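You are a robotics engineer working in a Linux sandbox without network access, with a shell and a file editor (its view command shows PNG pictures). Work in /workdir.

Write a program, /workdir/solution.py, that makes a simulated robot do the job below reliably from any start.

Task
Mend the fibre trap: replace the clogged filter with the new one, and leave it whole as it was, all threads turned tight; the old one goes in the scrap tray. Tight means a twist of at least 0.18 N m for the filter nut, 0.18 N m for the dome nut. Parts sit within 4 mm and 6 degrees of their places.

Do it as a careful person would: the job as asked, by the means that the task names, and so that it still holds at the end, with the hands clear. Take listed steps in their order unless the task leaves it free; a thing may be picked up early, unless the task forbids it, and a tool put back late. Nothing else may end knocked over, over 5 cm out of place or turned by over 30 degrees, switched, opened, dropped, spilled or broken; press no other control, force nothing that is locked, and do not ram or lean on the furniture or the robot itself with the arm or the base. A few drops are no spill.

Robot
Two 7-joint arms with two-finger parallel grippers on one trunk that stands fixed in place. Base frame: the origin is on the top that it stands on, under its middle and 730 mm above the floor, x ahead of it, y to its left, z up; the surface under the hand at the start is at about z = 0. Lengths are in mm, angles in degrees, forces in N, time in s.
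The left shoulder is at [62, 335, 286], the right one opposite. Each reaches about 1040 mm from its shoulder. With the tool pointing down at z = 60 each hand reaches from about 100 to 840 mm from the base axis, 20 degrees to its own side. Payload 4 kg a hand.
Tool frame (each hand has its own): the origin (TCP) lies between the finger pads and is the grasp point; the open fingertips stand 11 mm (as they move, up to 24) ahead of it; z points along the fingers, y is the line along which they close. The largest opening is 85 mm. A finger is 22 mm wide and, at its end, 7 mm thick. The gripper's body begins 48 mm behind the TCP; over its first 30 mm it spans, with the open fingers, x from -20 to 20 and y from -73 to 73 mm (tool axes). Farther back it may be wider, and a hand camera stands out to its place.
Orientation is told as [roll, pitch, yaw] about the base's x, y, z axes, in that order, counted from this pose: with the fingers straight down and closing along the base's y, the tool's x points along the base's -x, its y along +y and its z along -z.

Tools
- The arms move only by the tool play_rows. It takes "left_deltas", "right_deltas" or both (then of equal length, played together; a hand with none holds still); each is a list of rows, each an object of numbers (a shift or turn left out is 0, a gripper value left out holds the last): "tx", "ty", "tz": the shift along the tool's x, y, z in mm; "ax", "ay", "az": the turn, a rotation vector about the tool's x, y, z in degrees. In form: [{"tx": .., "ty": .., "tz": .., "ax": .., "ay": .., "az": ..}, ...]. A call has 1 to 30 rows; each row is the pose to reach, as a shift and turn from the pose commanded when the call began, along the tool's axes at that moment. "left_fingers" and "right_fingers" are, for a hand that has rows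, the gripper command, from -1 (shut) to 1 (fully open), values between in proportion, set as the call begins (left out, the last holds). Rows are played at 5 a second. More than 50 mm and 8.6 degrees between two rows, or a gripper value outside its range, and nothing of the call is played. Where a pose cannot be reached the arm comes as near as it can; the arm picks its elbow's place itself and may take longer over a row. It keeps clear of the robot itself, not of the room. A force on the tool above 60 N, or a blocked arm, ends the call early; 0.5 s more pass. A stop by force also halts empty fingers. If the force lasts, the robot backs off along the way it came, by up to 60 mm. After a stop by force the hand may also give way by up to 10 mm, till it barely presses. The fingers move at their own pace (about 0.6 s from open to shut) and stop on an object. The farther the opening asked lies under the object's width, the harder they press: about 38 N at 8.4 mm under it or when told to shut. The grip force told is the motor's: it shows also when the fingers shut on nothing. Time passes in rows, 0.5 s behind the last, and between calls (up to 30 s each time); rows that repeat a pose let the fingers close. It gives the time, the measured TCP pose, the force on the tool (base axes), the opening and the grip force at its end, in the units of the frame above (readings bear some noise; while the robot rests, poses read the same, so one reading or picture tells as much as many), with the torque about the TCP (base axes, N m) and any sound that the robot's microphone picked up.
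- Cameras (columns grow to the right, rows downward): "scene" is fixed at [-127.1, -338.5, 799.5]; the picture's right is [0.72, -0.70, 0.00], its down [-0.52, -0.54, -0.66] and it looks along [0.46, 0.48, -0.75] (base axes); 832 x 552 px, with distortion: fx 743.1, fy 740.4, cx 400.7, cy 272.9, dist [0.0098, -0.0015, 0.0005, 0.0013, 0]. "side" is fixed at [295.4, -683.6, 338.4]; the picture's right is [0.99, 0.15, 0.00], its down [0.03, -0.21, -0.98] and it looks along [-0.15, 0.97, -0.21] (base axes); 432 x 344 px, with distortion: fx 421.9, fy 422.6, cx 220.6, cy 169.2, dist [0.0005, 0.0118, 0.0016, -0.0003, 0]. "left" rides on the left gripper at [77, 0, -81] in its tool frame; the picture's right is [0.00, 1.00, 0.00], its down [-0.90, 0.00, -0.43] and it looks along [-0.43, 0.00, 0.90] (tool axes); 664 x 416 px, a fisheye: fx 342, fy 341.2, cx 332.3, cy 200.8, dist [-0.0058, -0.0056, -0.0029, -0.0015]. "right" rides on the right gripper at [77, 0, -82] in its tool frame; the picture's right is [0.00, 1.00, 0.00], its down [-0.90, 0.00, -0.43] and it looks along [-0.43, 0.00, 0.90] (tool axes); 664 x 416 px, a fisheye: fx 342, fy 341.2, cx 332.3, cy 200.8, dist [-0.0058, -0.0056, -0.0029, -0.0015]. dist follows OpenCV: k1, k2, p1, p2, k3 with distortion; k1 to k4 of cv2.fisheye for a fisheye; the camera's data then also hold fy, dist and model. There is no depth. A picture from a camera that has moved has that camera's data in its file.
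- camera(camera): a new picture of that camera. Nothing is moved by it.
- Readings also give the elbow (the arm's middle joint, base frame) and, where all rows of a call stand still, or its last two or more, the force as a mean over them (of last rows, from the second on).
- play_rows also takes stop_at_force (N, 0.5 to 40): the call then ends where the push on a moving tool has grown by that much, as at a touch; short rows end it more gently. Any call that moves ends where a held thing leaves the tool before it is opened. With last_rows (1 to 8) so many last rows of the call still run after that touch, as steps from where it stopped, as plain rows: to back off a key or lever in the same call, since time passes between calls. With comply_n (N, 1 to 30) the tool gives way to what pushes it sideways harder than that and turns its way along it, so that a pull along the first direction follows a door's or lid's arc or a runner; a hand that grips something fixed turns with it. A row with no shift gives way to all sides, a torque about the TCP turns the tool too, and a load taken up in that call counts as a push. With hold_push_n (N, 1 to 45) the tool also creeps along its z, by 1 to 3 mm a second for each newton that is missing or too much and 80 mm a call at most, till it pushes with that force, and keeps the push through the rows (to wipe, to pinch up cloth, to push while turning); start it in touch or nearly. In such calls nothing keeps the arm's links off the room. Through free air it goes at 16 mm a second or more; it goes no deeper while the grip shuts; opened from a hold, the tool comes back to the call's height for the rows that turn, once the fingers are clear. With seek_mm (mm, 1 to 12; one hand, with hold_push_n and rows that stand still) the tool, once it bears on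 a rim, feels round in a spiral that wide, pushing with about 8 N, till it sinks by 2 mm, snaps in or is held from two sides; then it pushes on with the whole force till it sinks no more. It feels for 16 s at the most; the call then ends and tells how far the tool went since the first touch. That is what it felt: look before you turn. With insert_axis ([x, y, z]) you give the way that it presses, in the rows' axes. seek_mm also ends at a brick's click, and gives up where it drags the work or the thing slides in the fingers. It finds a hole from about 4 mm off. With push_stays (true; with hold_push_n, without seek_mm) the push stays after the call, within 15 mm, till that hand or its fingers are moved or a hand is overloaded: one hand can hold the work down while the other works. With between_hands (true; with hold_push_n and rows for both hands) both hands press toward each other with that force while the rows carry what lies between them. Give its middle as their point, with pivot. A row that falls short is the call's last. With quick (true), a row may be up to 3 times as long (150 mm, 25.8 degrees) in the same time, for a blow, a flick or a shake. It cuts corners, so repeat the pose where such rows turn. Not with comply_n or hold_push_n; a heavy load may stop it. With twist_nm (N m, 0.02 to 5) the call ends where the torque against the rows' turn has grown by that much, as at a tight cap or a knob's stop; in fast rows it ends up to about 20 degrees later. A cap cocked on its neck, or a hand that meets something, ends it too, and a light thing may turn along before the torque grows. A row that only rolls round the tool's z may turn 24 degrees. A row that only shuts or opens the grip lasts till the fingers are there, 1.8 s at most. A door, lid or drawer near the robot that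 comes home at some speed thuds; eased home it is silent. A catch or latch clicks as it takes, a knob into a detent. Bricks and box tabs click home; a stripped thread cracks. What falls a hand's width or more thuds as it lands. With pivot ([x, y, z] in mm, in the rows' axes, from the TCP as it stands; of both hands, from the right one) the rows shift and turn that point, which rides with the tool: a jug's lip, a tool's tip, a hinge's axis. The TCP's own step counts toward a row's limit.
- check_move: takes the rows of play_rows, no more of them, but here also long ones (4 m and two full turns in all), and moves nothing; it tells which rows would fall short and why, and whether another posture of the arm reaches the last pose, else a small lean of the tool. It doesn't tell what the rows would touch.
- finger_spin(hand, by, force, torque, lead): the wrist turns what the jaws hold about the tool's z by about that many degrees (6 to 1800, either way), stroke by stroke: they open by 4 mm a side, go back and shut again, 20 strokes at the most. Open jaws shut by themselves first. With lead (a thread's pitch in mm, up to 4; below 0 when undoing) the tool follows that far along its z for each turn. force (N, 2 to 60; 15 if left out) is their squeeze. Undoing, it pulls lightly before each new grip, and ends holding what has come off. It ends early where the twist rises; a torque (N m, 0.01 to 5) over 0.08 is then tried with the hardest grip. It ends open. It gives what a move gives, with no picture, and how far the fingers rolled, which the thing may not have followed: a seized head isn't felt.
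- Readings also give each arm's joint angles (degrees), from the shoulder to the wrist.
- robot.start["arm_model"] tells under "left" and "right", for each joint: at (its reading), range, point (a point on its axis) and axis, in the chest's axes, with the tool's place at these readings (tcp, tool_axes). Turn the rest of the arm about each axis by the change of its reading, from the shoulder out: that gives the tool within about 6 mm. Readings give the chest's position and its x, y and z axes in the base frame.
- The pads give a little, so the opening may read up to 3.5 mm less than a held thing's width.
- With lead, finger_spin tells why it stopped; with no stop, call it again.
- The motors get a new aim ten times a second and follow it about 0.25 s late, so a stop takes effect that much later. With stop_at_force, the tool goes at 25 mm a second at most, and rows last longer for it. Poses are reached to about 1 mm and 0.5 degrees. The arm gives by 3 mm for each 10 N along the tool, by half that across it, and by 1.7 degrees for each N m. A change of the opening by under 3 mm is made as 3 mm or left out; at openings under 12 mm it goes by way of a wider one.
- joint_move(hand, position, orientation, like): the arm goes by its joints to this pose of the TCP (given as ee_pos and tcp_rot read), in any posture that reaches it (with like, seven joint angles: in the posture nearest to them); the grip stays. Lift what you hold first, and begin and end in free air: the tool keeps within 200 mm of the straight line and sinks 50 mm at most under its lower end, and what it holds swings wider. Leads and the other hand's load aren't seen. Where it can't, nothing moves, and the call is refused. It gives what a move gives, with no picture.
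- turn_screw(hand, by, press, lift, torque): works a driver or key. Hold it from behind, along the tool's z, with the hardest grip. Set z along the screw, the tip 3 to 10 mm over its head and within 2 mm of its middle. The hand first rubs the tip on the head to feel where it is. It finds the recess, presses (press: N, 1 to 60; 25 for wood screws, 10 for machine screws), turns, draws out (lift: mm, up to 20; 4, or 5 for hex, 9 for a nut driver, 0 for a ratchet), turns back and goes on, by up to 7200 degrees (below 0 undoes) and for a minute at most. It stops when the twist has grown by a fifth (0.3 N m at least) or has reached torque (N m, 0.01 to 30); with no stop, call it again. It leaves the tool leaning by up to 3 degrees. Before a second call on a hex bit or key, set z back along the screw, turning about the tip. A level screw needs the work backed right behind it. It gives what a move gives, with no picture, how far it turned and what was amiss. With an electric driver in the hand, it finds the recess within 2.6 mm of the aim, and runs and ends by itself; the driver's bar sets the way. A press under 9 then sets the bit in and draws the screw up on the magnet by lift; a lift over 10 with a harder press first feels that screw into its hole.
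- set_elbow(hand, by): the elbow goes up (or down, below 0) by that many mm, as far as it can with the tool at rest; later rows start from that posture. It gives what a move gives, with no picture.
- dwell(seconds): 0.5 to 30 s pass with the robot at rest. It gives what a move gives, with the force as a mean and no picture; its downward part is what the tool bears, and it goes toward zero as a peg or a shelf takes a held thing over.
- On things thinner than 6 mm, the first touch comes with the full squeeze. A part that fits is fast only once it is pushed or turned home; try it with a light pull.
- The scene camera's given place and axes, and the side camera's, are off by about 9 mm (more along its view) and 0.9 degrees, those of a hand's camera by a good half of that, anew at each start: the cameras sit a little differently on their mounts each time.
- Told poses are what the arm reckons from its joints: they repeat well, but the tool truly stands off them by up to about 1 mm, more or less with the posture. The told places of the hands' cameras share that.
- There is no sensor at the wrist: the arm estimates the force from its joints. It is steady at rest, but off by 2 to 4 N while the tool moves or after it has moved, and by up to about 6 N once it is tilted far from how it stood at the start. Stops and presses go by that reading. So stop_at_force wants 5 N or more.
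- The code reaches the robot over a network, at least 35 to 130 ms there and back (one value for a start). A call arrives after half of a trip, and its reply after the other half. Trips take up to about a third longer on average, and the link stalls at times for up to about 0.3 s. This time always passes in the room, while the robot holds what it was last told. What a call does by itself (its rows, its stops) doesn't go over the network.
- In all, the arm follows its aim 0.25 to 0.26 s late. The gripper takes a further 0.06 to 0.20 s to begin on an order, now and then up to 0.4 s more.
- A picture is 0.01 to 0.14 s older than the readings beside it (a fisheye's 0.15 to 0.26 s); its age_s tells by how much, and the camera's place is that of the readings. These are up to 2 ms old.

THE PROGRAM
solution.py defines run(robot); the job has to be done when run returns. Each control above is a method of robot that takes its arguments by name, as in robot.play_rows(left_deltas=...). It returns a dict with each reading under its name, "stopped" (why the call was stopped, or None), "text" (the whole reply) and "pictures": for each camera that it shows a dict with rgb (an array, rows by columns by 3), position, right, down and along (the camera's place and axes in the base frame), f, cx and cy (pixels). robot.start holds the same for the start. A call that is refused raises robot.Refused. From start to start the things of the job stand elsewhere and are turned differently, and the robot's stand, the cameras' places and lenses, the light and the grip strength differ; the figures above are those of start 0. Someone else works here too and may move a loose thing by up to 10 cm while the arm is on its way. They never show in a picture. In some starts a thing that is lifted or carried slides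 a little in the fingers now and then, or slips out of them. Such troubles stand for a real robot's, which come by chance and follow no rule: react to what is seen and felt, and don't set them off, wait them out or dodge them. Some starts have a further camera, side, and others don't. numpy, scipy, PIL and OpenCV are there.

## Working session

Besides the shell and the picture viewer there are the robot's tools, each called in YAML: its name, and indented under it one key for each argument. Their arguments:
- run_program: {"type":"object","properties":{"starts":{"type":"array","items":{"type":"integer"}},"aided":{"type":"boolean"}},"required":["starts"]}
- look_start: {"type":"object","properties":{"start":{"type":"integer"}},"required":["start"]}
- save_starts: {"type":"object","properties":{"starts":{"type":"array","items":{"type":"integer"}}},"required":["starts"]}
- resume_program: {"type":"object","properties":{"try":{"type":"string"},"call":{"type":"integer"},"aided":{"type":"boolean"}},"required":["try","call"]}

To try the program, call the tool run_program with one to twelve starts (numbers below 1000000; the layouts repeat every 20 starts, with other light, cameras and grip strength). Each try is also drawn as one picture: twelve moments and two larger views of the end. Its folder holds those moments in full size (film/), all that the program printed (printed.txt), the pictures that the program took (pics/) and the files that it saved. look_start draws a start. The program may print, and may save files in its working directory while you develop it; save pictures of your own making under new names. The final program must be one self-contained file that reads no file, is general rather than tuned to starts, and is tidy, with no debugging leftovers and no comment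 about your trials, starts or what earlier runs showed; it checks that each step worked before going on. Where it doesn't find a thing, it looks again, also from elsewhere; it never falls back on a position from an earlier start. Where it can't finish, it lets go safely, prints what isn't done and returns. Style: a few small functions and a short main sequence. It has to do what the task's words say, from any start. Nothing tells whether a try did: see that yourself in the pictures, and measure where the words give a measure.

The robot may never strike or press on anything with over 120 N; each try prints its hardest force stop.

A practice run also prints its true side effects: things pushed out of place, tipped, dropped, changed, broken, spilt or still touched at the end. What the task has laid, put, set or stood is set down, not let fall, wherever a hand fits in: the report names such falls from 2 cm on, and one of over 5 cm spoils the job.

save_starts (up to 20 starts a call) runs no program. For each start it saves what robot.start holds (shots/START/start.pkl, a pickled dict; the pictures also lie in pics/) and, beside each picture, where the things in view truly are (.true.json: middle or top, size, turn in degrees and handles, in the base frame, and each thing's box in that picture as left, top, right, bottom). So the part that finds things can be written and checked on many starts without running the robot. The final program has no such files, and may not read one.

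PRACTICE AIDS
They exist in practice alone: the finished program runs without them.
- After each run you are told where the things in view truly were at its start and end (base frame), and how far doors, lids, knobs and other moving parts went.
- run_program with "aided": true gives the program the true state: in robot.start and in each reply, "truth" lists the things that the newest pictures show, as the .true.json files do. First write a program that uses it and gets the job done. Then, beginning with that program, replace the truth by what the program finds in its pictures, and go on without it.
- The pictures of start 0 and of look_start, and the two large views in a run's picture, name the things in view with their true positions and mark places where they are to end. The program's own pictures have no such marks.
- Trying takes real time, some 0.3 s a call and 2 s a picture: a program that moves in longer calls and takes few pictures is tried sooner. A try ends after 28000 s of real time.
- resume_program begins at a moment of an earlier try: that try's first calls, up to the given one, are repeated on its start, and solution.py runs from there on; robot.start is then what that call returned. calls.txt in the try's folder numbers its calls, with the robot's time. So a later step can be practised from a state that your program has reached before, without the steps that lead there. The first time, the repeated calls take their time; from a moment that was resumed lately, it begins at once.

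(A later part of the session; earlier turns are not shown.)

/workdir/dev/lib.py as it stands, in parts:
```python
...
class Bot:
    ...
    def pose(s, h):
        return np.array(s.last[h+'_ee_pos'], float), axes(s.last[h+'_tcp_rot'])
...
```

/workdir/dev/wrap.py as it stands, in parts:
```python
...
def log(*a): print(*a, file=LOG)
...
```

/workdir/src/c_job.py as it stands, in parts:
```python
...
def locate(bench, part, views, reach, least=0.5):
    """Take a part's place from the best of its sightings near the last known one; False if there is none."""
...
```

run_program:
  starts: [60,61,62,63,64,65,66,68,69,71,73,79]
  aided: true

```text
start 60: the program ran to its end; ended at 2725 s after 1396 calls; force stops 0; side effects: none; picture: runs/038_start60/film.png
truly, at the start (base frame, mm): new filter middle [295.0, -162.0, 34.0], turned 53.0 degrees; foam sleeve middle [237.0, 30.0, 51.0], turned -90.0 degrees; filter lid middle [237.0, 30.0, 92.0], turned -90.0 degrees; trap dome middle [237.0, 30.0, 106.0], turned -90.0 degrees; filter nut middle [237.0, 30.0, 105.0], turned -90.0 degrees; dome nut middle [237.0, 118.0, 63.0], turned -90.0 degrees; dome nut middle [237.0, -58.0, 63.0], turned -90.0 degrees; scrap tray top [336.0, 334.0, 4.0], turned -105.0 degrees; fibre trap leaflet middle [483.0, -1.0, 133.0], turned -90.0 degrees; scrap tray middle [336.0, 334.0, 15.0], turned -105.0 degrees; clamp bar middle [247.0, -327.0, 21.0], turned 0.0 degrees
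truly, at the end (base frame, mm): new filter middle [238.0, 30.0, 48.0], turned 129.0 degrees; foam sleeve middle [237.0, 30.0, 51.0], turned 61.0 degrees; filter lid middle [237.0, 30.0, 91.0], turned -90.0 degrees; trap dome middle [238.0, 30.0, 106.0], turned -90.0 degrees; filter nut middle [237.0, 30.0, 105.0], turned -60.0 degrees; dome nut middle [237.0, 118.0, 63.0], turned -29.0 degrees; dome nut middle [237.0, -58.0, 63.0], turned 115.0 degrees; clogged filter middle [354.0, 337.0, 38.0], turned -2.0 degrees; scrap tray top [336.0, 334.0, 4.0], turned -105.0 degrees
refit: it slipped out of the fingers
refit: it slipped out of the fingers
refit: the filter nut is not where it should be
The trap is mended.
calls 1396 t 2725.4 cpu 85

start 61: the program ran to its end; ended at 1570 s after 825 calls; force stops 0; side effects: none; picture: runs/038_start61/film.png
truly, at the start (base frame, mm): new filter middle [223.0, -208.0, 34.0], turned -86.0 degrees; foam sleeve middle [237.0, -20.0, 51.0], turned -90.0 degrees; filter lid middle [237.0, -20.0, 92.0], turned -90.0 degrees; trap dome middle [237.0, -20.0, 106.0], turned -90.0 degrees; filter nut middle [237.0, -20.0, 105.0], turned -90.0 degrees; dome nut middle [237.0, 68.0, 63.0], turned -90.0 degrees; dome nut middle [237.0, -108.0, 63.0], turned -90.0 degrees; scrap tray top [364.0, 250.0, 4.0], turned -75.0 degrees; fibre trap leaflet middle [484.0, -125.0, 133.0], turned -96.0 degrees; scrap tray middle [364.0, 250.0, 15.0], turned -75.0 degrees; clamp bar middle [247.0, -377.0, 21.0], turned 0.0 degrees; clamp bar middle [247.0, -425.0, 21.0], turned 0.0 degrees; strip holder middle [247.0, -443.0, 9.0], turned -90.0 degrees; heating strip middle [247.0, -470.0, 19.0], turned 0.0 degrees
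truly, at the end (base frame, mm): new filter middle [237.0, -20.0, 48.0], turned -147.0 degrees; foam sleeve middle [238.0, -20.0, 51.0], turned 12.0 degrees; filter lid middle [290.0, -244.0, 7.0], turned 165.0 degrees; trap dome middle [149.0, 182.0, 56.0], turned -120.0 degrees; filter nut middle [250.0, 201.0, 7.0], turned -111.0 degrees; dome nut middle [310.0, 140.0, 7.0], turned -36.0 degrees; dome nut middle [100.0, -150.0, 7.0], turned 51.0 degrees; clogged filter middle [372.0, 251.0, 38.0], turned -30.0 degrees; scrap tray top [364.0, 250.0, 4.0], turned -75.0 degrees
refit: it slipped out of the fingers
refit: the sleeve is not where it should be
refit: it slipped out of the fingers
refit: it slipped out of the fingers
refit: it slipped out of the fingers
recover: it slipped out of the fingers
recover: it slipped out of the fingers
recover: it slipped out of the fingers
recover: it slipped out of the fingers
recover: it slipped out of the fingers
Not done: refit the sleeve, refit the lid, refit the filter nut, refit the dome, refit the right dome nut, refit the left dome nut
calls 825 t 1570.4 cpu 45

start 62: the program ran to its end; ended at 2785 s after 1373 calls; force stops 0; side effects: none; picture: runs/038_start62/film.png
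truly, at the start (base frame, mm): new filter middle [111.0, -106.0, 34.0], turned -25.0 degrees; foam sleeve middle [237.0, 30.0, 51.0], turned -90.0 degrees; filter lid middle [237.0, 30.0, 92.0], turned -90.0 degrees; trap dome middle [237.0, 30.0, 106.0], turned -90.0 degrees; filter nut middle [237.0, 30.0, 105.0], turned -90.0 degrees; dome nut middle [237.0, 118.0, 63.0], turned -90.0 degrees; dome nut middle [237.0, -58.0, 63.0], turned -90.0 degrees; scrap tray top [240.0, 245.0, 4.0], turned -125.0 degrees; fibre trap leaflet middle [528.0, 110.0, 133.0], turned -90.0 degrees; scrap tray middle [240.0, 245.0, 15.0], turned -125.0 degrees; clamp bar middle [247.0, -327.0, 21.0], turned 0.0 degrees
truly, at the end (base frame, mm): new filter middle [237.0, 31.0, 48.0], turned -56.0 degrees; foam sleeve middle [237.0, 31.0, 51.0], turned -135.0 degrees; filter lid middle [237.0, 30.0, 91.0], turned -90.0 degrees; trap dome middle [237.0, 30.0, 106.0], turned -90.0 degrees; filter nut middle [237.0, 30.0, 105.0], turned -6.0 degrees; dome nut middle [237.0, 118.0, 63.0], turned 154.0 degrees; dome nut middle [237.0, -58.0, 63.0], turned -54.0 degrees; clogged filter middle [242.0, 245.0, 38.0], turned -104.0 degrees; scrap tray top [240.0, 245.0, 4.0], turned -125.0 degrees
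remove: it slipped out of the fingers
refit: it slipped out of the fingers
refit: it slipped out of the fingers
refit: it slipped out of the fingers
refit: the filter nut is not where it should be
The trap is mended.
calls 1373 t 2784.8 cpu 109

start 63: the program ran to its end; ended at 2711 s after 1321 calls; force stops 0; side effects: none; picture: runs/038_start63/film.png
truly, at the start (base frame, mm): new filter middle [129.0, -193.0, 34.0], turned -176.0 degrees; foam sleeve middle [287.0, -70.0, 51.0], turned -90.0 degrees; filter lid middle [287.0, -70.0, 92.0], turned -90.0 degrees; trap dome middle [287.0, -70.0, 106.0], turned -90.0 degrees; filter nut middle [287.0, -70.0, 105.0], turned -90.0 degrees; dome nut middle [287.0, 18.0, 63.0], turned -90.0 degrees; dome nut middle [287.0, -158.0, 63.0], turned -90.0 degrees; scrap tray top [274.0, 129.0, 4.0], turned -102.0 degrees; fibre trap leaflet middle [489.0, -67.0, 133.0], turned -97.0 degrees; clamp bar middle [297.0, -427.0, 21.0], turned 0.0 degrees; scrap tray middle [274.0, 129.0, 15.0], turned -102.0 degrees; clamp bar middle [297.0, -475.0, 21.0], turned 0.0 degrees; strip holder middle [297.0, -493.0, 9.0], turned -90.0 degrees; heating strip middle [297.0, -520.0, 19.0], turned 0.0 degrees
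truly, at the end (base frame, mm): new filter middle [287.0, -70.0, 48.0], turned 119.0 degrees; foam sleeve middle [286.0, -72.0, 51.0], turned -85.0 degrees; filter lid middle [287.0, -69.0, 91.0], turned -106.0 degrees; trap dome middle [287.0, -70.0, 106.0], turned -90.0 degrees; filter nut middle [287.0, -70.0, 105.0], turned -124.0 degrees; dome nut middle [287.0, 18.0, 63.0], turned -35.0 degrees; dome nut middle [287.0, -158.0, 63.0], turned -26.0 degrees; clogged filter middle [278.0, 136.0, 38.0], turned -129.0 degrees; scrap tray top [274.0, 129.0, 4.0], turned -102.0 degrees
refit: the new filter is not where it should be
refit: it slipped out of the fingers
The trap is mended.
calls 1321 t 2710.7 cpu 74

start 64: the program ran to its end; ended at 1365 s after 682 calls; force stops 0; side effects: none; picture: runs/038_start64/film.png
truly, at the start (base frame, mm): new filter middle [97.0, -179.0, 34.0], turned -102.0 degrees; foam sleeve middle [237.0, -20.0, 51.0], turned -90.0 degrees; filter lid middle [237.0, -20.0, 92.0], turned -90.0 degrees; trap dome middle [237.0, -20.0, 106.0], turned -90.0 degrees; filter nut middle [237.0, -20.0, 105.0], turned -90.0 degrees; dome nut middle [237.0, 68.0, 63.0], turned -90.0 degrees; dome nut middle [237.0, -108.0, 63.0], turned -90.0 degrees; scrap tray top [265.0, 233.0, 4.0], turned -92.0 degrees; fibre trap leaflet middle [481.0, -76.0, 133.0], turned -98.0 degrees; scrap tray middle [265.0, 233.0, 15.0], turned -92.0 degrees; clamp bar middle [247.0, -377.0, 21.0], turned 0.0 degrees; clamp bar middle [247.0, -425.0, 21.0], turned 0.0 degrees
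truly, at the end (base frame, mm): new filter middle [97.0, -179.0, 34.0], turned -102.0 degrees; foam sleeve middle [129.0, -82.0, 28.0], turned 124.0 degrees; filter lid middle [120.0, 31.0, 7.0], turned -135.0 degrees; trap dome middle [250.0, -241.0, 56.0], turned -30.0 degrees; filter nut middle [160.0, 182.0, 7.0], turned -97.0 degrees; dome nut middle [118.0, 151.0, 7.0], turned -72.0 degrees; dome nut middle [98.0, -121.0, 7.0], turned -7.0 degrees; clogged filter middle [237.0, -20.0, 48.0], turned -90.0 degrees; scrap tray top [265.0, 233.0, 4.0], turned -92.0 degrees
remove: the lid sticks
remove: something is in the way
remove: something is in the way
remove: something is in the way
remove: something is in the way
recover: something is in the way
recover: something is in the way
recover: something is in the way
recover: something is in the way
Not done: remove the lid, remove the sleeve, scrap the clogged filter, refit the new filter, refit the sleeve, refit the lid, refit the filter nut, refit the dome, refit the right dome nut, refit the left dome nut
calls 682 t 1365.2 cpu 50

start 65: the program ran to its end; ended at 2576 s after 1298 calls; force stops 0; side effects: none; picture: runs/038_start65/film.png
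truly, at the start (base frame, mm): new filter middle [198.0, -135.0, 34.0], turned -175.0 degrees; foam sleeve middle [237.0, 30.0, 51.0], turned -90.0 degrees; filter lid middle [237.0, 30.0, 92.0], turned -90.0 degrees; trap dome middle [237.0, 30.0, 106.0], turned -90.0 degrees; filter nut middle [237.0, 30.0, 105.0], turned -90.0 degrees; dome nut middle [237.0, 118.0, 63.0], turned -90.0 degrees; dome nut middle [237.0, -58.0, 63.0], turned -90.0 degrees; scrap tray top [343.0, 339.0, 4.0], turned -86.0 degrees; fibre trap leaflet middle [479.0, 2.0, 133.0], turned -88.0 degrees; scrap tray middle [343.0, 339.0, 15.0], turned -86.0 degrees
truly, at the end (base frame, mm): new filter middle [237.0, 30.0, 48.0], turned -113.0 degrees; foam sleeve middle [236.0, 31.0, 51.0], turned -86.0 degrees; filter lid middle [237.0, 29.0, 91.0], turned -86.0 degrees; trap dome middle [237.0, 29.0, 106.0], turned -90.0 degrees; filter nut middle [237.0, 30.0, 105.0], turned -121.0 degrees; dome nut middle [237.0, 118.0, 63.0], turned -32.0 degrees; dome nut middle [237.0, -58.0, 63.0], turned -21.0 degrees; clogged filter middle [356.0, 342.0, 38.0], turned 1.0 degrees; scrap tray top [343.0, 339.0, 4.0], turned -86.0 degrees
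refit: it slipped out of the fingers
The trap is mended.
calls 1298 t 2576.3 cpu 64

start 66: the program ran to its end; ended at 2507 s after 1220 calls; force stops 0; side effects: none; picture: runs/038_start66/film.png
truly, at the start (base frame, mm): new filter middle [62.0, -156.0, 34.0], turned -102.0 degrees; foam sleeve middle [237.0, -70.0, 51.0], turned -90.0 degrees; filter lid middle [237.0, -70.0, 92.0], turned -90.0 degrees; trap dome middle [237.0, -70.0, 106.0], turned -90.0 degrees; filter nut middle [237.0, -70.0, 105.0], turned -90.0 degrees; dome nut middle [237.0, 18.0, 63.0], turned -90.0 degrees; dome nut middle [237.0, -158.0, 63.0], turned -90.0 degrees; scrap tray top [322.0, 246.0, 4.0], turned -67.0 degrees; fibre trap leaflet middle [510.0, -71.0, 133.0], turned -89.0 degrees; clamp bar middle [247.0, -427.0, 21.0], turned 0.0 degrees; clamp bar middle [247.0, -475.0, 21.0], turned 0.0 degrees; scrap tray middle [322.0, 246.0, 15.0], turned -67.0 degrees; strip holder middle [247.0, -493.0, 9.0], turned -90.0 degrees; heating strip middle [247.0, -520.0, 19.0], turned 0.0 degrees; insulating bar middle [247.0, -562.0, 25.0], turned 0.0 degrees
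truly, at the end (base frame, mm): new filter middle [237.0, -70.0, 48.0], turned -159.0 degrees; foam sleeve middle [237.0, -69.0, 51.0], turned -90.0 degrees; filter lid middle [237.0, -70.0, 91.0], turned -90.0 degrees; trap dome middle [237.0, -69.0, 106.0], turned -90.0 degrees; filter nut middle [237.0, -70.0, 105.0], turned -125.0 degrees; dome nut middle [237.0, 18.0, 63.0], turned -39.0 degrees; dome nut middle [237.0, -158.0, 63.0], turned -26.0 degrees; clogged filter middle [321.0, 242.0, 38.0], turned -118.0 degrees; scrap tray top [322.0, 246.0, 4.0], turned -67.0 degrees
The trap is mended.
calls 1220 t 2506.7 cpu 59

start 68: the program ran to its end; ended at 1300 s after 638 calls; force stops 0; side effects: none; picture: runs/038_start68/film.png
truly, at the start (base frame, mm): new filter middle [74.0, -227.0, 34.0], turned -127.0 degrees; foam sleeve middle [287.0, -70.0, 51.0], turned -90.0 degrees; filter lid middle [287.0, -70.0, 92.0], turned -90.0 degrees; trap dome middle [287.0, -70.0, 106.0], turned -90.0 degrees; filter nut middle [287.0, -70.0, 105.0], turned -90.0 degrees; dome nut middle [287.0, 18.0, 63.0], turned -90.0 degrees; dome nut middle [287.0, -158.0, 63.0], turned -90.0 degrees; scrap tray top [296.0, 233.0, 4.0], turned -86.0 degrees; fibre trap leaflet middle [551.0, -107.0, 133.0], turned -92.0 degrees; scrap tray middle [296.0, 233.0, 15.0], turned -86.0 degrees; clamp bar middle [297.0, -427.0, 21.0], turned 0.0 degrees
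truly, at the end (base frame, mm): new filter middle [74.0, -227.0, 34.0], turned -127.0 degrees; foam sleeve middle [356.0, -326.0, 35.0], turned -108.0 degrees; filter lid middle [250.0, 110.0, 7.0], turned 159.0 degrees; trap dome middle [149.0, 130.0, 56.0], turned -90.0 degrees; filter nut middle [239.0, -252.0, 7.0], turned -37.0 degrees; dome nut middle [350.0, 110.0, 7.0], turned -6.0 degrees; dome nut middle [130.0, -139.0, 7.0], turned -88.0 degrees; clogged filter middle [287.0, -71.0, 48.0], turned -92.0 degrees; scrap tray top [296.0, 233.0, 4.0], turned -86.0 degrees
remove: the lid sticks
remove: something is in the way
remove: the sleeve is not where it should be
remove: the sleeve is not where it should be
remove: the sleeve is not where it should be
remove: the sleeve is not where it should be
remove: the sleeve is not where it should be
Not done: remove the sleeve, scrap the clogged filter, refit the new filter, refit the sleeve, refit the lid, refit the filter nut, refit the dome, refit the right dome nut, refit the left dome nut
calls 638 t 1300.3 cpu 40

start 69: the program ran to its end; ended at 2513 s after 1223 calls; force stops 0; side effects: none; picture: runs/038_start69/film.png
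truly, at the start (base frame, mm): new filter middle [164.0, -124.0, 34.0], turned -65.0 degrees; foam sleeve middle [237.0, 30.0, 51.0], turned -90.0 degrees; filter lid middle [237.0, 30.0, 92.0], turned -90.0 degrees; trap dome middle [237.0, 30.0, 106.0], turned -90.0 degrees; filter nut middle [237.0, 30.0, 105.0], turned -90.0 degrees; dome nut middle [237.0, 118.0, 63.0], turned -90.0 degrees; dome nut middle [237.0, -58.0, 63.0], turned -90.0 degrees; scrap tray top [184.0, 235.0, 4.0], turned -91.0 degrees; fibre trap leaflet middle [477.0, 70.0, 133.0], turned -78.0 degrees; scrap tray middle [184.0, 235.0, 15.0], turned -91.0 degrees; clamp bar middle [247.0, -327.0, 21.0], turned 0.0 degrees; clamp bar middle [247.0, -375.0, 21.0], turned 0.0 degrees
truly, at the end (base frame, mm): new filter middle [237.0, 30.0, 48.0], turned -95.0 degrees; foam sleeve middle [237.0, 30.0, 51.0], turned -105.0 degrees; filter lid middle [237.0, 30.0, 91.0], turned -45.0 degrees; trap dome middle [237.0, 31.0, 106.0], turned -90.0 degrees; filter nut middle [237.0, 30.0, 105.0], turned 120.0 degrees; dome nut middle [237.0, 118.0, 63.0], turned -43.0 degrees; dome nut middle [237.0, -58.0, 63.0], turned 32.0 degrees; clogged filter middle [192.0, 227.0, 38.0], turned 165.0 degrees; scrap tray top [184.0, 235.0, 4.0], turned -91.0 degrees
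The trap is mended.
calls 1223 t 2513.2 cpu 88

start 71: the program ran to its end; ended at 2666 s after 1343 calls; force stops 0; side effects: none; picture: runs/038_start71/film.png
truly, at the start (base frame, mm): new filter middle [354.0, -201.0, 34.0], turned -41.0 degrees; foam sleeve middle [337.0, 30.0, 51.0], turned -90.0 degrees; filter lid middle [337.0, 30.0, 92.0], turned -90.0 degrees; trap dome middle [337.0, 30.0, 106.0], turned -90.0 degrees; filter nut middle [337.0, 30.0, 105.0], turned -90.0 degrees; dome nut middle [337.0, 118.0, 63.0], turned -90.0 degrees; dome nut middle [337.0, -58.0, 63.0], turned -90.0 degrees; scrap tray top [374.0, 255.0, 4.0], turned 92.0 degrees; fibre trap leaflet middle [576.0, -12.0, 133.0], turned -91.0 degrees; scrap tray middle [374.0, 255.0, 15.0], turned 92.0 degrees; clamp bar middle [347.0, -327.0, 21.0], turned 0.0 degrees; clamp bar middle [347.0, -375.0, 21.0], turned 0.0 degrees
truly, at the end (base frame, mm): new filter middle [337.0, 31.0, 48.0], turned 157.0 degrees; foam sleeve middle [338.0, 30.0, 51.0], turned -89.0 degrees; filter lid middle [337.0, 30.0, 91.0], turned -90.0 degrees; trap dome middle [337.0, 31.0, 106.0], turned -90.0 degrees; filter nut middle [337.0, 30.0, 105.0], turned -130.0 degrees; dome nut middle [337.0, 118.0, 63.0], turned -29.0 degrees; dome nut middle [337.0, -58.0, 63.0], turned -18.0 degrees; clogged filter middle [378.0, 260.0, 38.0], turned 28.0 degrees; scrap tray top [374.0, 255.0, 4.0], turned 92.0 degrees
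refit: it slipped out of the fingers
refit: the dome is not where it should be
The trap is mended.
calls 1343 t 2665.9 cpu 83

start 73: the program ran to its end; ended at 1612 s after 848 calls; force stops 0; side effects: none; picture: runs/038_start73/film.png
truly, at the start (base frame, mm): new filter middle [92.0, 63.0, 34.0], turned 32.0 degrees; foam sleeve middle [237.0, 30.0, 51.0], turned -90.0 degrees; filter lid middle [237.0, 30.0, 92.0], turned -90.0 degrees; trap dome middle [237.0, 30.0, 106.0], turned -90.0 degrees; filter nut middle [237.0, 30.0, 105.0], turned -90.0 degrees; dome nut middle [237.0, 118.0, 63.0], turned -90.0 degrees; dome nut middle [237.0, -58.0, 63.0], turned -90.0 degrees; scrap tray top [251.0, 265.0, 4.0], turned 50.0 degrees; fibre trap leaflet middle [490.0, -47.0, 133.0], turned -81.0 degrees; scrap tray middle [251.0, 265.0, 15.0], turned 50.0 degrees
truly, at the end (base frame, mm): new filter middle [237.0, 31.0, 48.0], turned 64.0 degrees; foam sleeve middle [236.0, 30.0, 51.0], turned -86.0 degrees; filter lid middle [149.0, 192.0, 7.0], turned -164.0 degrees; trap dome middle [161.0, -181.0, 56.0], turned -45.0 degrees; filter nut middle [311.0, -131.0, 7.0], turned -37.0 degrees; dome nut middle [108.0, 161.0, 7.0], turned -52.0 degrees; dome nut middle [290.0, -172.0, 7.0], turned 89.0 degrees; clogged filter middle [251.0, 262.0, 38.0], turned -119.0 degrees; scrap tray top [251.0, 265.0, 4.0], turned 50.0 degrees
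refit: it slipped out of the fingers
refit: it slipped out of the fingers
refit: it slipped out of the fingers
refit: it slipped out of the fingers
refit: it slipped out of the fingers
recover: it slipped out of the fingers
recover: it slipped out of the fingers
recover: it slipped out of the fingers
recover: it slipped out of the fingers
recover: it slipped out of the fingers
Not done: refit the sleeve, refit the lid, refit the filter nut, refit the dome, refit the right dome nut, refit the left dome nut
calls 848 t 1611.8 cpu 93

start 79: the program ran to its end; ended at 1478 s after 801 calls; force stops 0; side effects: none; picture: runs/038_start79/film.png
truly, at the start (base frame, mm): new filter middle [376.0, -86.0, 34.0], turned -176.0 degrees; foam sleeve middle [337.0, 80.0, 51.0], turned -90.0 degrees; filter lid middle [337.0, 80.0, 92.0], turned -90.0 degrees; trap dome middle [337.0, 80.0, 106.0], turned -90.0 degrees; filter nut middle [337.0, 80.0, 105.0], turned -90.0 degrees; dome nut middle [337.0, 168.0, 63.0], turned -90.0 degrees; dome nut middle [337.0, -8.0, 63.0], turned -90.0 degrees; scrap tray top [485.0, 361.0, 4.0], turned -101.0 degrees; fibre trap leaflet middle [557.0, 23.0, 133.0], turned -98.0 degrees; clamp bar middle [347.0, -277.0, 21.0], turned 0.0 degrees; scrap tray middle [485.0, 361.0, 15.0], turned -101.0 degrees; clamp bar middle [347.0, -325.0, 21.0], turned 0.0 degrees; strip holder middle [347.0, -343.0, 9.0], turned -90.0 degrees; heating strip middle [347.0, -370.0, 19.0], turned 0.0 degrees
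truly, at the end (base frame, mm): new filter middle [338.0, 79.0, 48.0], turned 111.0 degrees; foam sleeve middle [338.0, 79.0, 51.0], turned -92.0 degrees; filter lid middle [120.0, -151.0, 7.0], turned -30.0 degrees; trap dome middle [140.0, 130.0, 56.0], turned -45.0 degrees; filter nut middle [260.0, -131.0, 7.0], turned -52.0 degrees; dome nut middle [249.0, 259.0, 7.0], turned -7.0 degrees; dome nut middle [189.0, -90.0, 7.0], turned 22.0 degrees; clogged filter middle [488.0, 370.0, 38.0], turned 0.0 degrees; scrap tray top [485.0, 361.0, 4.0], turned -101.0 degrees
refit: it slipped out of the fingers
refit: it slipped out of the fingers
refit: it slipped out of the fingers
refit: it slipped out of the fingers
refit: it slipped out of the fingers
recover: it slipped out of the fingers
recover: it slipped out of the fingers
recover: it slipped out of the fingers
recover: it slipped out of the fingers
recover: it slipped out of the fingers
Not done: refit the sleeve, refit the lid, refit the filter nut, refit the dome, refit the right dome nut, refit the left dome nut
calls 801 t 1477.8 cpu 51
```

```bash
cd /workdir && for d in runs/038_start*; do echo "== $d"; grep "^CHECK\|^ROCK\|^!! .*lid" $d/log.txt | awk '/^ROCK/{printf "R%s/%s ", $2,$3} /^CHECK/{printf "[%s z%s q%s o%s] ", substr($3,1,1),$5,$7,$9} /^!!/{printf "%s ", $0} END{print ""}' | cut -c1-700; done; python3 dev/slips.py runs/038_start* | cut -c1-600
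```

```text
== runs/038_start60
[r z38.0 q0.25 o2.3] R6/5 [r z36.0 q0.20 o3.5] R6/7 [r z16.0 q0.55 o2.1] 
== runs/038_start61
[l z38.0 q0.32 o3.7] R6/5 [l z16.0 q0.81 o1.1] 
== runs/038_start62
[r z38.0 q0.37 o4.2] R6/5 [r z16.0 q0.76 o1.4] 
== runs/038_start63
[l z16.0 q0.68 o0.6] 
== runs/038_start64
[r z38.0 q0.17 o3.9] !! remove the lid sticks @491 
== runs/038_start65
[r z38.0 q0.24 o3.9] R6/5 [r z37.0 q0.16 o2.6] R6/7 [r z37.0 q0.13 o2.9] R14/7 [r z37.0 q0.13 o3.6] R14/8 [r z38.0 q0.15 o3.1] R6/5 [r z36.0 q0.14 o2.8] R6/7 [r z36.0 q0.13 o3.0] R14/7 [r z35.0 q0.14 o3.3] R14/8 [r z16.0 q0.63 o1.1] 
== runs/038_start66
[r z16.0 q0.73 o1.0] 
== runs/038_start68
[r z38.0 q0.15 o4.2] R6/5 [r z36.0 q0.10 o3.9] R6/7 [r z38.0 q0.13 o3.0] R14/7 [r z38.0 q0.08 o2.8] R14/8 [r z36.0 q0.13 o4.0] R6/5 [r z36.0 q0.08 o3.1] R6/7 [r z37.0 q0.12 o3.2] R14/7 [r z37.0 q0.14 o3.6] R14/8 [r z36.0 q0.10 o3.0] !! remove the lid sticks @547 
== runs/038_start69
[l z16.0 q0.85 o1.2] 
== runs/038_start71
[l z38.0 q0.35 o3.8] R6/5 [l z16.0 q0.73 o1.3] 
== runs/038_start73
[r z16.0 q0.73 o1.0] 
== runs/038_start79
[l z38.0 q0.40 o3.7] R6/5 [l z16.0 q0.68 o1.5] 
038_start60 lifts 16 carry 502s: filter lid #530 +28s x1 z0 yaw0 tilt-3; foam sleeve #723 +19s x-0 z3 yaw0 tilt4; foam sleeve #745 +52s x-1 z0 yaw0 tilt-4; foam sleeve #793 +20s x-0 z1 yaw-1 tilt6; foam sleeve #813 +51s x-1 z2 yaw0 tilt-6
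038_start61 lifts 10 carry 354s: foam sleeve #690 +28s x-1 z4 yaw0 tilt2; foam sleeve #750 +4s x-1 z-3 yaw0 tilt0; foam sleeve #755 +10s x0 z-4 yaw-0 tilt0; foam sleeve #763 +16s x2 z-61 yaw-3 tilt0
038_start62 lifts 16 carry 500s: dome nut OUT #179 +8s z215; foam sleeve #693 +30s x-0 z4 yaw2 tilt3; foam sleeve #714 +63s x1 z0 yaw1 tilt-3; foam sleeve #781 +13s x0 z-3 yaw0 tilt0; foam sleeve #789 +20s x1 z1 yaw0 tilt4; foam sleeve #804 +47s x-0 z2 yaw0 tilt-4; foam sleeve #831 +8s x1 z-3 yaw-0 tilt0; foam sleeve #845 +24s x-0 z-3 yaw0 tilt0
038_start63 lifts 15 carry 476s: filter nut #434 +3s x0 z0 yaw5 tilt0; clogged filter #592 +18s x-1 z0 yaw-5 tilt0; foam sleeve #793 +30s x0 z1 yaw0 tilt3; foam sleeve #795 +38s x2 z1 yaw0 tilt-3
038_start64 lifts 4 carry 110s: dome nut #178 +6s x-1 z1 yaw-5 tilt0
038_start65 lifts 15 carry 440s: filter lid #560 +27s x-0 z0 yaw1 tilt-5
038_start66 lifts 14 carry 376s: 
038_start68 lifts 4 carry 104s: dome nut #311 +3s x1 z0 yaw-3 tilt0; dome nut #312 +4s x-1 z0 yaw-20 tilt0
038_start69 lifts 14 carry 388s: foam sleeve #671 +8s x-1 z-3 yaw-0 tilt0; foam sleeve #683 +22s x0 z-2 yaw0 tilt0; foam sleeve #684 +26s x0 z-10 yaw-1 tilt0
038_start71 lifts 15 carry 464s: filter lid #518 +23s x0 z0 yaw0 tilt-3; foam sleeve #697 +20s x1 z1 yaw0 tilt6; foam sleeve #719 +50s x-0 z1 yaw0 tilt-6
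038_start73 lifts 10 carry 396s: dome nut #318 +9s x-1 z1 yaw-8 tilt0; foam sleeve #778 +22s x-2 z-14 yaw-0 tilt1; foam sleeve #779 +26s x-0 z-94 yaw1 tilt-2
038_start79 lifts 9 carry 319s: foam sleeve #722 +24s x-0 z2 yaw-0 tilt7; foam sleeve #723 +26s x3 z-38 yaw-1 tilt-7
```

```bash
cd /workdir && cat > dev/lg.sh <<'E'
#!/bin/bash
# lg.sh RUN FROM-PATTERN [LINES] [WIDTH] [KEEP-TRUTH]: the log from a pattern on, with only the named truth
awk -v p="$2" 'index($0,p){f=1} f' /workdir/runs/$1/log.txt | awk -v k="${5:-@@}" '!/^ +truth/ || $0 ~ k' | grep -v " camera \|watch r\|<< watch\|locate r [14].*q 0\.[0-4]\|<< locate.*False" | sed 's/ j\[.*//; s/'"'"'//g; s/stop_at_force/saf/; s/\.0\([],}]\)/\1/g; s/, /,/g; s/ Tz [-0-9.]*//; s/the commanded pose.*//; s/^ *//; s/the force on the tool changed by as much as was asked/force/' | head -${3:-60} | cut -c1-${4:-170}
E
dev/lg.sh 038_start64 ">> free_lid" 22 170 "lid|sleeve"; echo; dev/lg.sh 038_start68 "CHECK 543" 14 170 "lid|sleeve"; grep -n "^CHECK" runs/038_start68/log.txt | tail -1
```

```text
>> free_lid
#488 t1088.5 R 8x[0,0,-22,0] {saf: 15} -> [237.7,-19.7,136.1] [0.1,0,-90] F[-0.9,-0.9,-2.3] gap 24.0/34.7
truth foam sleeve [237,-20,73] yaw -90.0 tilt 0 [38,107]
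truth filter lid [238,-20,114] yaw -90.0 tilt 0 [107,120]
truth foam sleeve [238,-20,73] yaw -90.0 tilt 0 [38,107]
see BRIM check r 3 [237.51 -16.31  16.  ] yaw -90.0 q 0.17 d [0.05 3.87 0.  ] err [ -0.49   3.69 -22.  ] tyaw -90.0 tilt 0
CHECK 490 right z 38.0 q 0.17 off 3.9 [237.46 -20.18  16.  ] -90.0
#491 t1091.7 R 6x[0,0,16.1,0] {saf: 15} -> [237.7,-19.7,126] [0.1,-0.1,-90] F[-2,-1.8,-0.2] gap 24.0/34.8
| stopped in row 6 (right hand): force; 
truth foam sleeve [237,-20,63] yaw -90.0 tilt 0 [28,97]
truth filter lid [238,-20,104] yaw -90.0 tilt 0 [97,110]
!! remove the lid sticks @491
>> recover . @491
#492 t1093.6 R 7x[-0,0,-27.9,0] {saf: 15} -> [238.4,-19,153.8] [0.1,0,-90] F[0,0,-1.5] gap 24.0/34.0
truth foam sleeve [238,-20,90] yaw -90.0 tilt 0 [56,125]
truth filter lid [239,-19,131] yaw -90.0 tilt 0 [125,138]
>> set_down . right @492
truth foam sleeve [238,-19,90] yaw -90.0 tilt 0 [56,125]
#494 t1094.8 R 2x[0,0,-61.2,0]  -> [238.2,-19.9,215.7] [0,0.1,-90] F[-0.1,0.4,-1.4] gap 24.0/34.3
truth foam sleeve [238,-20,152] yaw -90.0 tilt 0 [118,187]
truth filter lid [238,-20,193] yaw -90.0 tilt 0 [187,200]
#495 t1098.3 R 15x[0,0,0,120]  -> [237.8,-19.9,215.2] [-0.2,0,150.2] F[0.7,-2,-2.9] gap 24.0/34.3

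757:CHECK 546 right z 36.0 q 0.10 off 3.0 [287.29 -68.87  16.  ] -89.8
```

```bash
cd /workdir && dev/lg.sh 038_start60 "STEP refit sleeve" 200 170 "sleeve" | awk 'index($0,">> lift"){f=1} f' | head -75
```

```text
>> lift right sleeve @705
#706 t1396.7 R 7x[0,0,-25,0] {saf: 15} -> [220.4,291.1,93.7] [-0.2,-0.1,-165] F[-2,1,-0.1] gap 54.0/1.3
truth foam sleeve [222,291,60] yaw -165.0 tilt 0 [25,94]
truth foam sleeve [222,291,59] yaw -165.0 tilt 0 [25,94]
load sleeve hang [-5.27 -0.16 72.85] skew 165.00 share 0.58 gap 54.0 err [-6.99 -1.32 -4.64] tyaw -165.0 tilt 0
#709 t1399.3 R 4x[0,0,-121.3,0]  -> [220.2,289.9,214.1] [-0.1,-0.1,-165] F[-1.9,0.7,0] gap 54.0/0.8
truth foam sleeve [222,290,180] yaw -165.0 tilt 0 [146,215]
#710 t1401.5 R 8x[-51.5,255,-0.9,0]  -> [236,30.9,215.6] [-0.3,0,-165] F[-2.7,1.9,0.3] gap 54.0/0.7
truth foam sleeve [238,31,181] yaw -165.0 tilt 0 [147,216]
#711 t1404.1 R 10x[0,0,0,-75.2]  -> [236,30.9,215.2] [0.1,0.2,-89.7] F[-1.9,1.2,0.7] gap 54.0/0.7
truth foam sleeve [237,32,181] yaw -90.0 tilt 0 [146,216]
#712 t1404.8 R 1x[-0.5,-1.1,0.6,0]  -> [235.2,30.2,215] [0,0.2,-89.8] F[-4.3,3.5,2.4] gap 54.0/1.4
truth foam sleeve [236,31,181] yaw -90.0 tilt 0 [146,215]
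>> insert . right @712
see SLEEVE check_load r 8 [234.45  27.29 142.24] yaw -0.0 q 0.67 d [-0.61  2.01 -0.  ] err [-1.55 -3.71 -3.76] tyaw -90.0 tilt 0
load sleeve hang [-3.26 -0.76 72.85] skew 165.00 share 0.59 gap 54.0 err [-1.55 -3.71 -3.76] tyaw -90.0 tilt 0
#715 t1406.8 R 1x[1.8,0.3,0,-0]  -> [235.9,32.5,215] [0,0.1,-89.8] F[-1.8,1.4,2.2] gap 54.0/0.8
truth foam sleeve [237,33,181] yaw -90.0 tilt 0 [146,216]
#716 t1407.5 R 1x[0.6,-0.1,0,-0]  -> [235.9,32.4,215] [0,0.2,-89.8] F[-1.9,1.5,2.2] gap 54.0/1.4
#717 t1408.3 R 1x[0.6,-0.1,0,-0]  -> [235.6,33.8,215] [0.1,0.2,-89.8] F[-1.7,2.6,1.1] gap 54.0/0.6
truth foam sleeve [237,34,181] yaw -90.0 tilt 0 [146,216]
#718 t1409.0 R 1x[-0.3,-0,0,-0]  -> [235.7,33.7,214.9] [0,0.1,-89.8] F[-1.9,2.3,1.1] gap 54.0/1.2
#719 t1411.7 R 11x[0,0,54,0] {saf: 10} -> [235.4,32.9,160.8] [0,0.1,-89.9] F[-4,-0.2,-0.4] gap 54.0/0.6
truth foam sleeve [236,34,126] yaw -90.0 tilt 0 [92,161]
truth foam sleeve [236,34,127] yaw -90.0 tilt 0 [92,161]
see SLEEVE check_load r 8 [234.41  29.54  88.04] yaw 0.0 q 0.67 d [-0.33 -0.36  0.  ] err [-1.59 -4.46 -3.96] tyaw -90.0 tilt 0
load sleeve hang [-3.62 -1.09 72.85] skew 165.00 share 0.60 gap 54.0 err [-1.59 -4.46 -3.96] tyaw -90.0 tilt 0
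#722 t1413.7 R 1x[0.5,0.3,0,-0.1]  -> [235.9,33.9,160.7] [0,0.1,-89.9] F[-2.8,0.4,0.2] gap 54.0/1.2
truth foam sleeve [237,34,127] yaw -90.0 tilt 0 [92,161]
#723 t1416.1 R 20x[0,0,29.9,0] {saf: 7} -> [235.5,34.4,146.3] [0.1,0.2,-89.9] F[-1.1,2.5,4.5] gap 54.0/2.4
| stopped in row 11 (right hand): the held thing left the tool; 
truth foam sleeve [237,35,116] yaw -90.0 tilt 4 [79,153]
!! insert it slipped out of the fingers @723
!! refit it slipped out of the fingers @723
>> recover . @723
#724 t1419.3 R 13x[0.2,0.1,-51.6,-0] {saf: 15} -> [235.3,34.2,198.6] [0,0.2,-89.8] F[-1.7,0.3,2.2] gap 54.0/1.2
truth foam sleeve [236,36,168] yaw -90.0 tilt 5 [131,205]
>> set_down . right @724
#726 t1420.2 R 1x[0,0,-16.4,0]  -> [235.8,34.5,214] [0.1,0.2,-89.8] F[-2.7,0.2,-2.2] gap 54.0/1.1
truth foam sleeve [237,36,184] yaw -90.0 tilt 4 [147,221]
#727 t1420.9 R 1x[-3.9,1.1,0,0]  -> [236.9,30.5,214.3] [0,0.2,-89.9] F[-2.1,2.2,0.6] gap 54.0/1.4
truth foam sleeve [238,32,184] yaw -90.0 tilt 4 [147,221]
#728 t1423.5 R 10x[0,0,0,-74.9]  -> [236.9,30.7,214.8] [0.2,0,-15] F[-2.9,1.3,-0.6] gap 54.0/1.5
truth foam sleeve [236,31,184] yaw -15.0 tilt 5 [147,222]
#729 t1425.2 R 6x[-110.6,-167.1,0,0]  -> [300,-159.8,214] [0.3,0.1,-15] F[-3.2,1.9,0.8] gap 54.0/1.2
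truth foam sleeve [299,-160,184] yaw -15.0 tilt 5 [146,221]
#730 t1426.0 R 1x[0,0.1,-1,0]  -> [300.8,-159.8,215.6] [0.1,0,-15] F[-2.5,1.6,1.7] gap 54.0/1.3
truth foam sleeve [300,-160,185] yaw -15.0 tilt 5 [148,222]
<< go_to_best . sleeve [[right [ 300.   -159.75    0.  ] 345 0]] = [right [ 300.   -159.75    0.  ] 345] cpu 0.0
load sleeve hang [ 2.55 -0.84 68.38] skew 165.00 share 0.50 gap 54.0 err [-1.95  0.16 -0.88] tyaw -15.0 tilt 5
#735 t1433.1 R 1x[-1.1,0.4,0,0]  -> [302.2,-159.4,215.6] [0.1,0,-15] F[-2.6,0.4,0.3] gap 54.0/1.1
truth foam sleeve [301,-159,185] yaw -15.0 tilt 5 [148,222]
#736 t1433.9 R 1x[-0.3,-0.1,0,0]  -> [302,-159.4,215.4] [0.1,0,-15] F[-2.6,0.4,0.3] gap 54.0/0.6
#737 t1434.6 R 1x[-0.4,-0.1,0,0]  -> [302,-159.4,215.5] [0.1,0,-15] F[-2.5,0.4,0.3] gap 54.0/1.0
#738 t1435.5 R 1x[-0.4,-0.1,0,0]  -> [302.8,-160.2,215.6] [0.1,0,-15] F[-1.7,1.6,-0.6] gap 54.0/0.9
truth foam sleeve [302,-160,185] yaw -15.0 tilt 5 [148,222]
#739 t1436.2 R 1x[0.2,0.3,0,0]  -> [302.7,-160.2,215.5] [0.1,0,-15] F[-1.8,1.5,-0.6] gap 54.0/1.0
#740 t1436.9 R 1x[0.1,0.3,0,0]  -> [301.6,-159.4,215.4] [0.1,0,-15] F[-0.1,0.8,-1.2] gap 54.0/0.6
#741 t1437.7 R 1x[-0.7,-0,0,0]  -> [303.4,-159.4,215.4] [0.1,0,-15] F[-2.6,2.8,-1] gap 54.0/1.0
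truth foam sleeve [303,-159,185] yaw -15.0 tilt 5 [148,222]
#742 t1438.4 R 1x[0.4,-0.3,0,0]  -> [303.3,-159.4,215.3] [0.1,0,-15] F[-2.7,2.7,-1] gap 54.0/0.8
truth foam sleeve [302,-159,185] yaw -15.0 tilt 5 [148,222]
#743 t1443.0 R 20x[0,0,97.6,0] {saf: 10} -> [302.8,-159.4,117.5] [0.1,0,-15] F[-0.6,0.8,-0.1] gap 54.0/1.0
truth foam sleeve [302,-159,87] yaw -15.0 tilt 5 [50,124]
#744 t1444.7 R 6x[0.3,-0.7,29.4,0] {saf: 10} -> [302.1,-159.6,88.6] [0.1,0,-15] F[-2.8,1.3,2.1] gap 54.0/1.6
truth foam sleeve [301,-159,58] yaw -15.0 tilt 5 [21,95]
#745 t1448.5 R 16x[0,0,23.2,0] {saf: 7} -> [302.2,-160.1,65.3] [0.1,0,-15.1] F[-1.4,0.7,0.6] gap 54.0/1.0
truth foam sleeve [300,-160,35] yaw -15.0 tilt 1 [0,70]
#746 t1449.6 R 2x[0,0,0,0] {gap: 71} -> [302.2,-160.1,65.3] [0.1,0,-15.1] F[-1.4,0.7,0.4] gap 70.7/0.1
truth foam sleeve [301,-160,35] yaw -15.0 tilt 0 [0,69]
#747 t1450.9 R 4x[0,0,-39.7,0]  -> [302.2,-159.9,105] [0.1,-0.1,-15.1] F[-3,2.6,1.1] gap 70.7/0.0
see SLEEVE confirm r 8 [ 299.45 -159.22   -0.  ] yaw 0.0 q 0.85 d [-0.1   0.92 -0.  ] err [-1.55  0.78 -0.  ] tyaw -15.0 tilt 0
>> refit . sleeve @749
>> approach . sleeve [left right] @749
#750 t1453.5 R 4x[0,0,-110,0]  -> [301.9,-160,215.1] [0.2,-0.1,-15] F[-2,0.9,0.2] gap 70.7/0.0
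```

```bash
cd /workdir && ctx() { n=$(grep -n "$2" runs/$1/log.txt | head -1 | cut -d: -f1); sed -n "$((n-$3)),$((n+$4))p" runs/$1/log.txt > /tmp/c.txt; mkdir -p runs/tmp; cp /tmp/c.txt runs/tmp/log.txt; echo "--- $1"; dev/lg.sh tmp "" 99 175 "$5"; }; ctx 038_start60 "filter nut is not where" 34 0 "filter nut" | tail -22; ctx 038_start62 "filter nut is not where" 8 0 "filter nut"; ctx 038_start63 "new filter is not where" 22 0 "new filter"; ctx 038_start71 "dome is not where" 24 0 "trap dome"; declare -f ctx > dev/ctx.sh
```

```text
--- 038_start60
#915 t1689.1 R 2x[0.1,-0.1,-19.8,0]  -> [235.4,29,134.7] [0.2,-0.1,-89.9] F[-1.5,1.2,0.8] gap 38.0/0.1
see LID confirm r 8 [235.35  30.    85.  ] yaw -0.0 q 0.62 d [ 0.45 -0.36  0.  ] err [-1.65  0.    0.  ] tyaw -90.0 tilt 0
== STEP refit filter nut @917
>> refit . filter nut @917
>> approach . filter nut [left right] @917
#919 t1691.5 R 3x[0,0,-80.9,0]  -> [235.1,29.4,215.8] [0.3,0,-89.9] F[-0.3,0.3,0] gap 38.0/0.1
#920 t1693.7 R 8x[0,0,0,60.1]  -> [235.1,29.3,215] [0,0.1,-150] F[-2.5,0.9,-0.5] gap 38.0/0.0
#921 t1695.6 R 6x[-63.6,-178.4,0.8,0]  -> [90.5,151.6,213.4] [0.3,0.1,-149.8] F[-1.4,1.8,0.9] gap 38.0/0.2
#922 t1696.3 R 1x[0.5,-0.3,-1.6,0]  -> [90.9,152.6,215.8] [0.2,0.1,-149.9] F[-1.3,0.4,0.2] gap 38.0/0.1
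<< go_to_best . filter nut [[right [ 90.79 152.13   0.  ] 210 0]] = [right [ 90.79 152.13   0.  ] 210] cpu 0.0
see FILTER_NUT locate r 115 [ 90.46 152.41   0.  ] yaw -0.0 q 0.85 d [-0.34  0.28 -0.  ] err [-2.54 -0.59  0.  ] tyaw -96.0 tilt 0
<< locate . filter nut [.] 115 = True cpu 0.1
<< approach = right cpu 0.3
>> straddle right filter nut @926
#927 t1700.1 R 4x[-0.4,-0.1,0,0] {gap: 41} -> [90.8,152.6,215.5] [0.2,0.1,-149.9] F[-1.3,0.3,0.2] gap 40.7/0.1
#928 t1704.7 R 20x[0,0,99.7,0] {saf: 10} -> [91.1,151.5,115.3] [0.2,0,-149.9] F[-2.1,3,-0.6] gap 40.7/0.2
#929 t1708.0 R 14x[-0.4,-0.8,69.8,0] {saf: 10} -> [90,151.5,45.7] [0.2,0.1,-149.9] F[-1.6,1.8,0.3] gap 40.7/0.0
truth filter nut [149,216,7] yaw -98.0 tilt 0 [0,14]
see FILTER_NUT confirm r 8 [ 90.13 144.37   0.  ] yaw 0.0 q -0.00 d [-0.32 -8.03  0.  ] err [-58.87 -71.63   0.  ] tyaw -98.0 tilt 0
!! straddle the filter nut is not where it should be @931
--- 038_start62
<< approach = left cpu 4.3
>> straddle left filter nut @913
#914 t1742.1 L 4x[1.3,1.3,0,0] {gap: 41} -> [70.3,-170.7,214.5] [0.2,0.1,-135] F[-0.2,1.5,0.5] gap 40.8/0.1
#915 t1746.7 L 20x[0,0,99.1,0] {saf: 10} -> [70.2,-171.1,115.9] [0.1,0.1,-135] F[-0.6,1.7,1] gap 40.8/0.2
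#916 t1750.1 L 14x[0.7,1,69.4,0] {saf: 10} -> [71.6,-170.9,45.7] [0.1,0.1,-135] F[-0.8,1.6,1.5] gap 40.8/0.0
truth filter nut [34,-110,7] yaw 102.0 tilt 0 [0,14]
see FILTER_NUT confirm r 8 [  70.32 -179.49    0.  ] yaw -0.0 q 0.00 d [ 0.28 -8.52 -0.  ] err [ 36.32 -69.49   0.  ] tyaw 102.0 tilt 0
!! straddle the filter nut is not where it should be @918
--- 038_start63
#605 t1332.4 L 14x[0,0,0,-105.9]  -> [287.8,-70,215.1] [0,0,-134.9] F[-1.1,0.5,0.8] gap 37.6/0.0
#606 t1334.3 L 6x[-198.2,-23.6,0.2,0]  -> [130.5,-193.8,215] [0,0.1,-135.1] F[-0.3,0.3,-0.2] gap 37.6/0.1
#607 t1335.2 L 1x[0,0.1,0,0]  -> [130.4,-193.8,214.8] [0,0,-135.1] F[0,0.8,-0.6] gap 37.6/0.1
<< go_to_best . new filter [[left [ 130.55 -193.82   -0.  ] 225 0]] = [left [ 130.55 -193.82   -0.  ] 225] cpu 0.0
see NEW_FILTER locate r 115 [ 130.35 -193.22   -0.  ] yaw 0.0 q 0.91 d [-0.2  0.6 -0. ] err [ 1.35 -0.22 -0.  ] tyaw -176.0 tilt 0
<< locate . new filter [.] 115 = True cpu 0.0
<< approach = left cpu 0.2
>> straddle left new filter @611
#612 t1339.4 L 4x[0.3,-0.5,0,0] {gap: 58} -> [130.5,-193.8,214.8] [0,0,-135.1] F[0,0.7,-0.6] gap 57.8/0.1
#613 t1344.0 L 20x[0,0,99.8,0] {saf: 10} -> [131,-193.4,114.8] [0,0,-135.1] F[-1.1,-0.5,0.8] gap 57.8/0.1
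truth new filter [61,-155,34] yaw -178.0 tilt 0 [0,68]
#614 t1345.3 L 3x[-0.3,-0.5,14.6,0] {saf: 10} -> [130.1,-192.8,99.7] [-0.1,0,-135.1] F[0,0.4,1.9] gap 57.8/0.1
see NEW_FILTER confirm r 8 [ 125.09 -187.25   -0.  ] yaw 0.0 q 0.00 d [-5.25  5.97  0.  ] err [ 64.09 -32.25  -0.  ] tyaw -178.0 tilt 0
!! straddle the new filter is not where it should be @616
--- 038_start71
see DOME locate r 115 [149.96 120.57  -0.  ] yaw -239.8 q 0.59 d [ 0.04 -0.08  0.  ] err [-1.04 -1.43 -0.  ] tyaw -60.0 tilt 0
<< locate . dome [.] 115 = True cpu 3.9
<< approach = right cpu 4.3
>> straddle right dome @946
#947 t1868.1 R 4x[-0.7,0.5,0,0] {gap: 48} -> [150.5,119.5,215] [-0.1,0,-149.9] F[1.9,-1.5,-0.8] gap 48.1/0.0
#948 t1871.7 R 15x[0,0,72,0] {saf: 10} -> [150.2,119.9,143] [-0.1,0,-149.9] F[0.3,-0.5,-0.5] gap 48.1/0.0
truth trap dome [109,62,56] yaw -60.0 tilt 0 [0,111]
see DOME confirm r 8 [154.32 115.48  -0.  ] yaw -159.7 q 0.12 d [ 4.35 -5.09  0.  ] err [45.32 53.48 -0.  ] tyaw -60.0 tilt 0
!! straddle the dome is not where it should be @950
```

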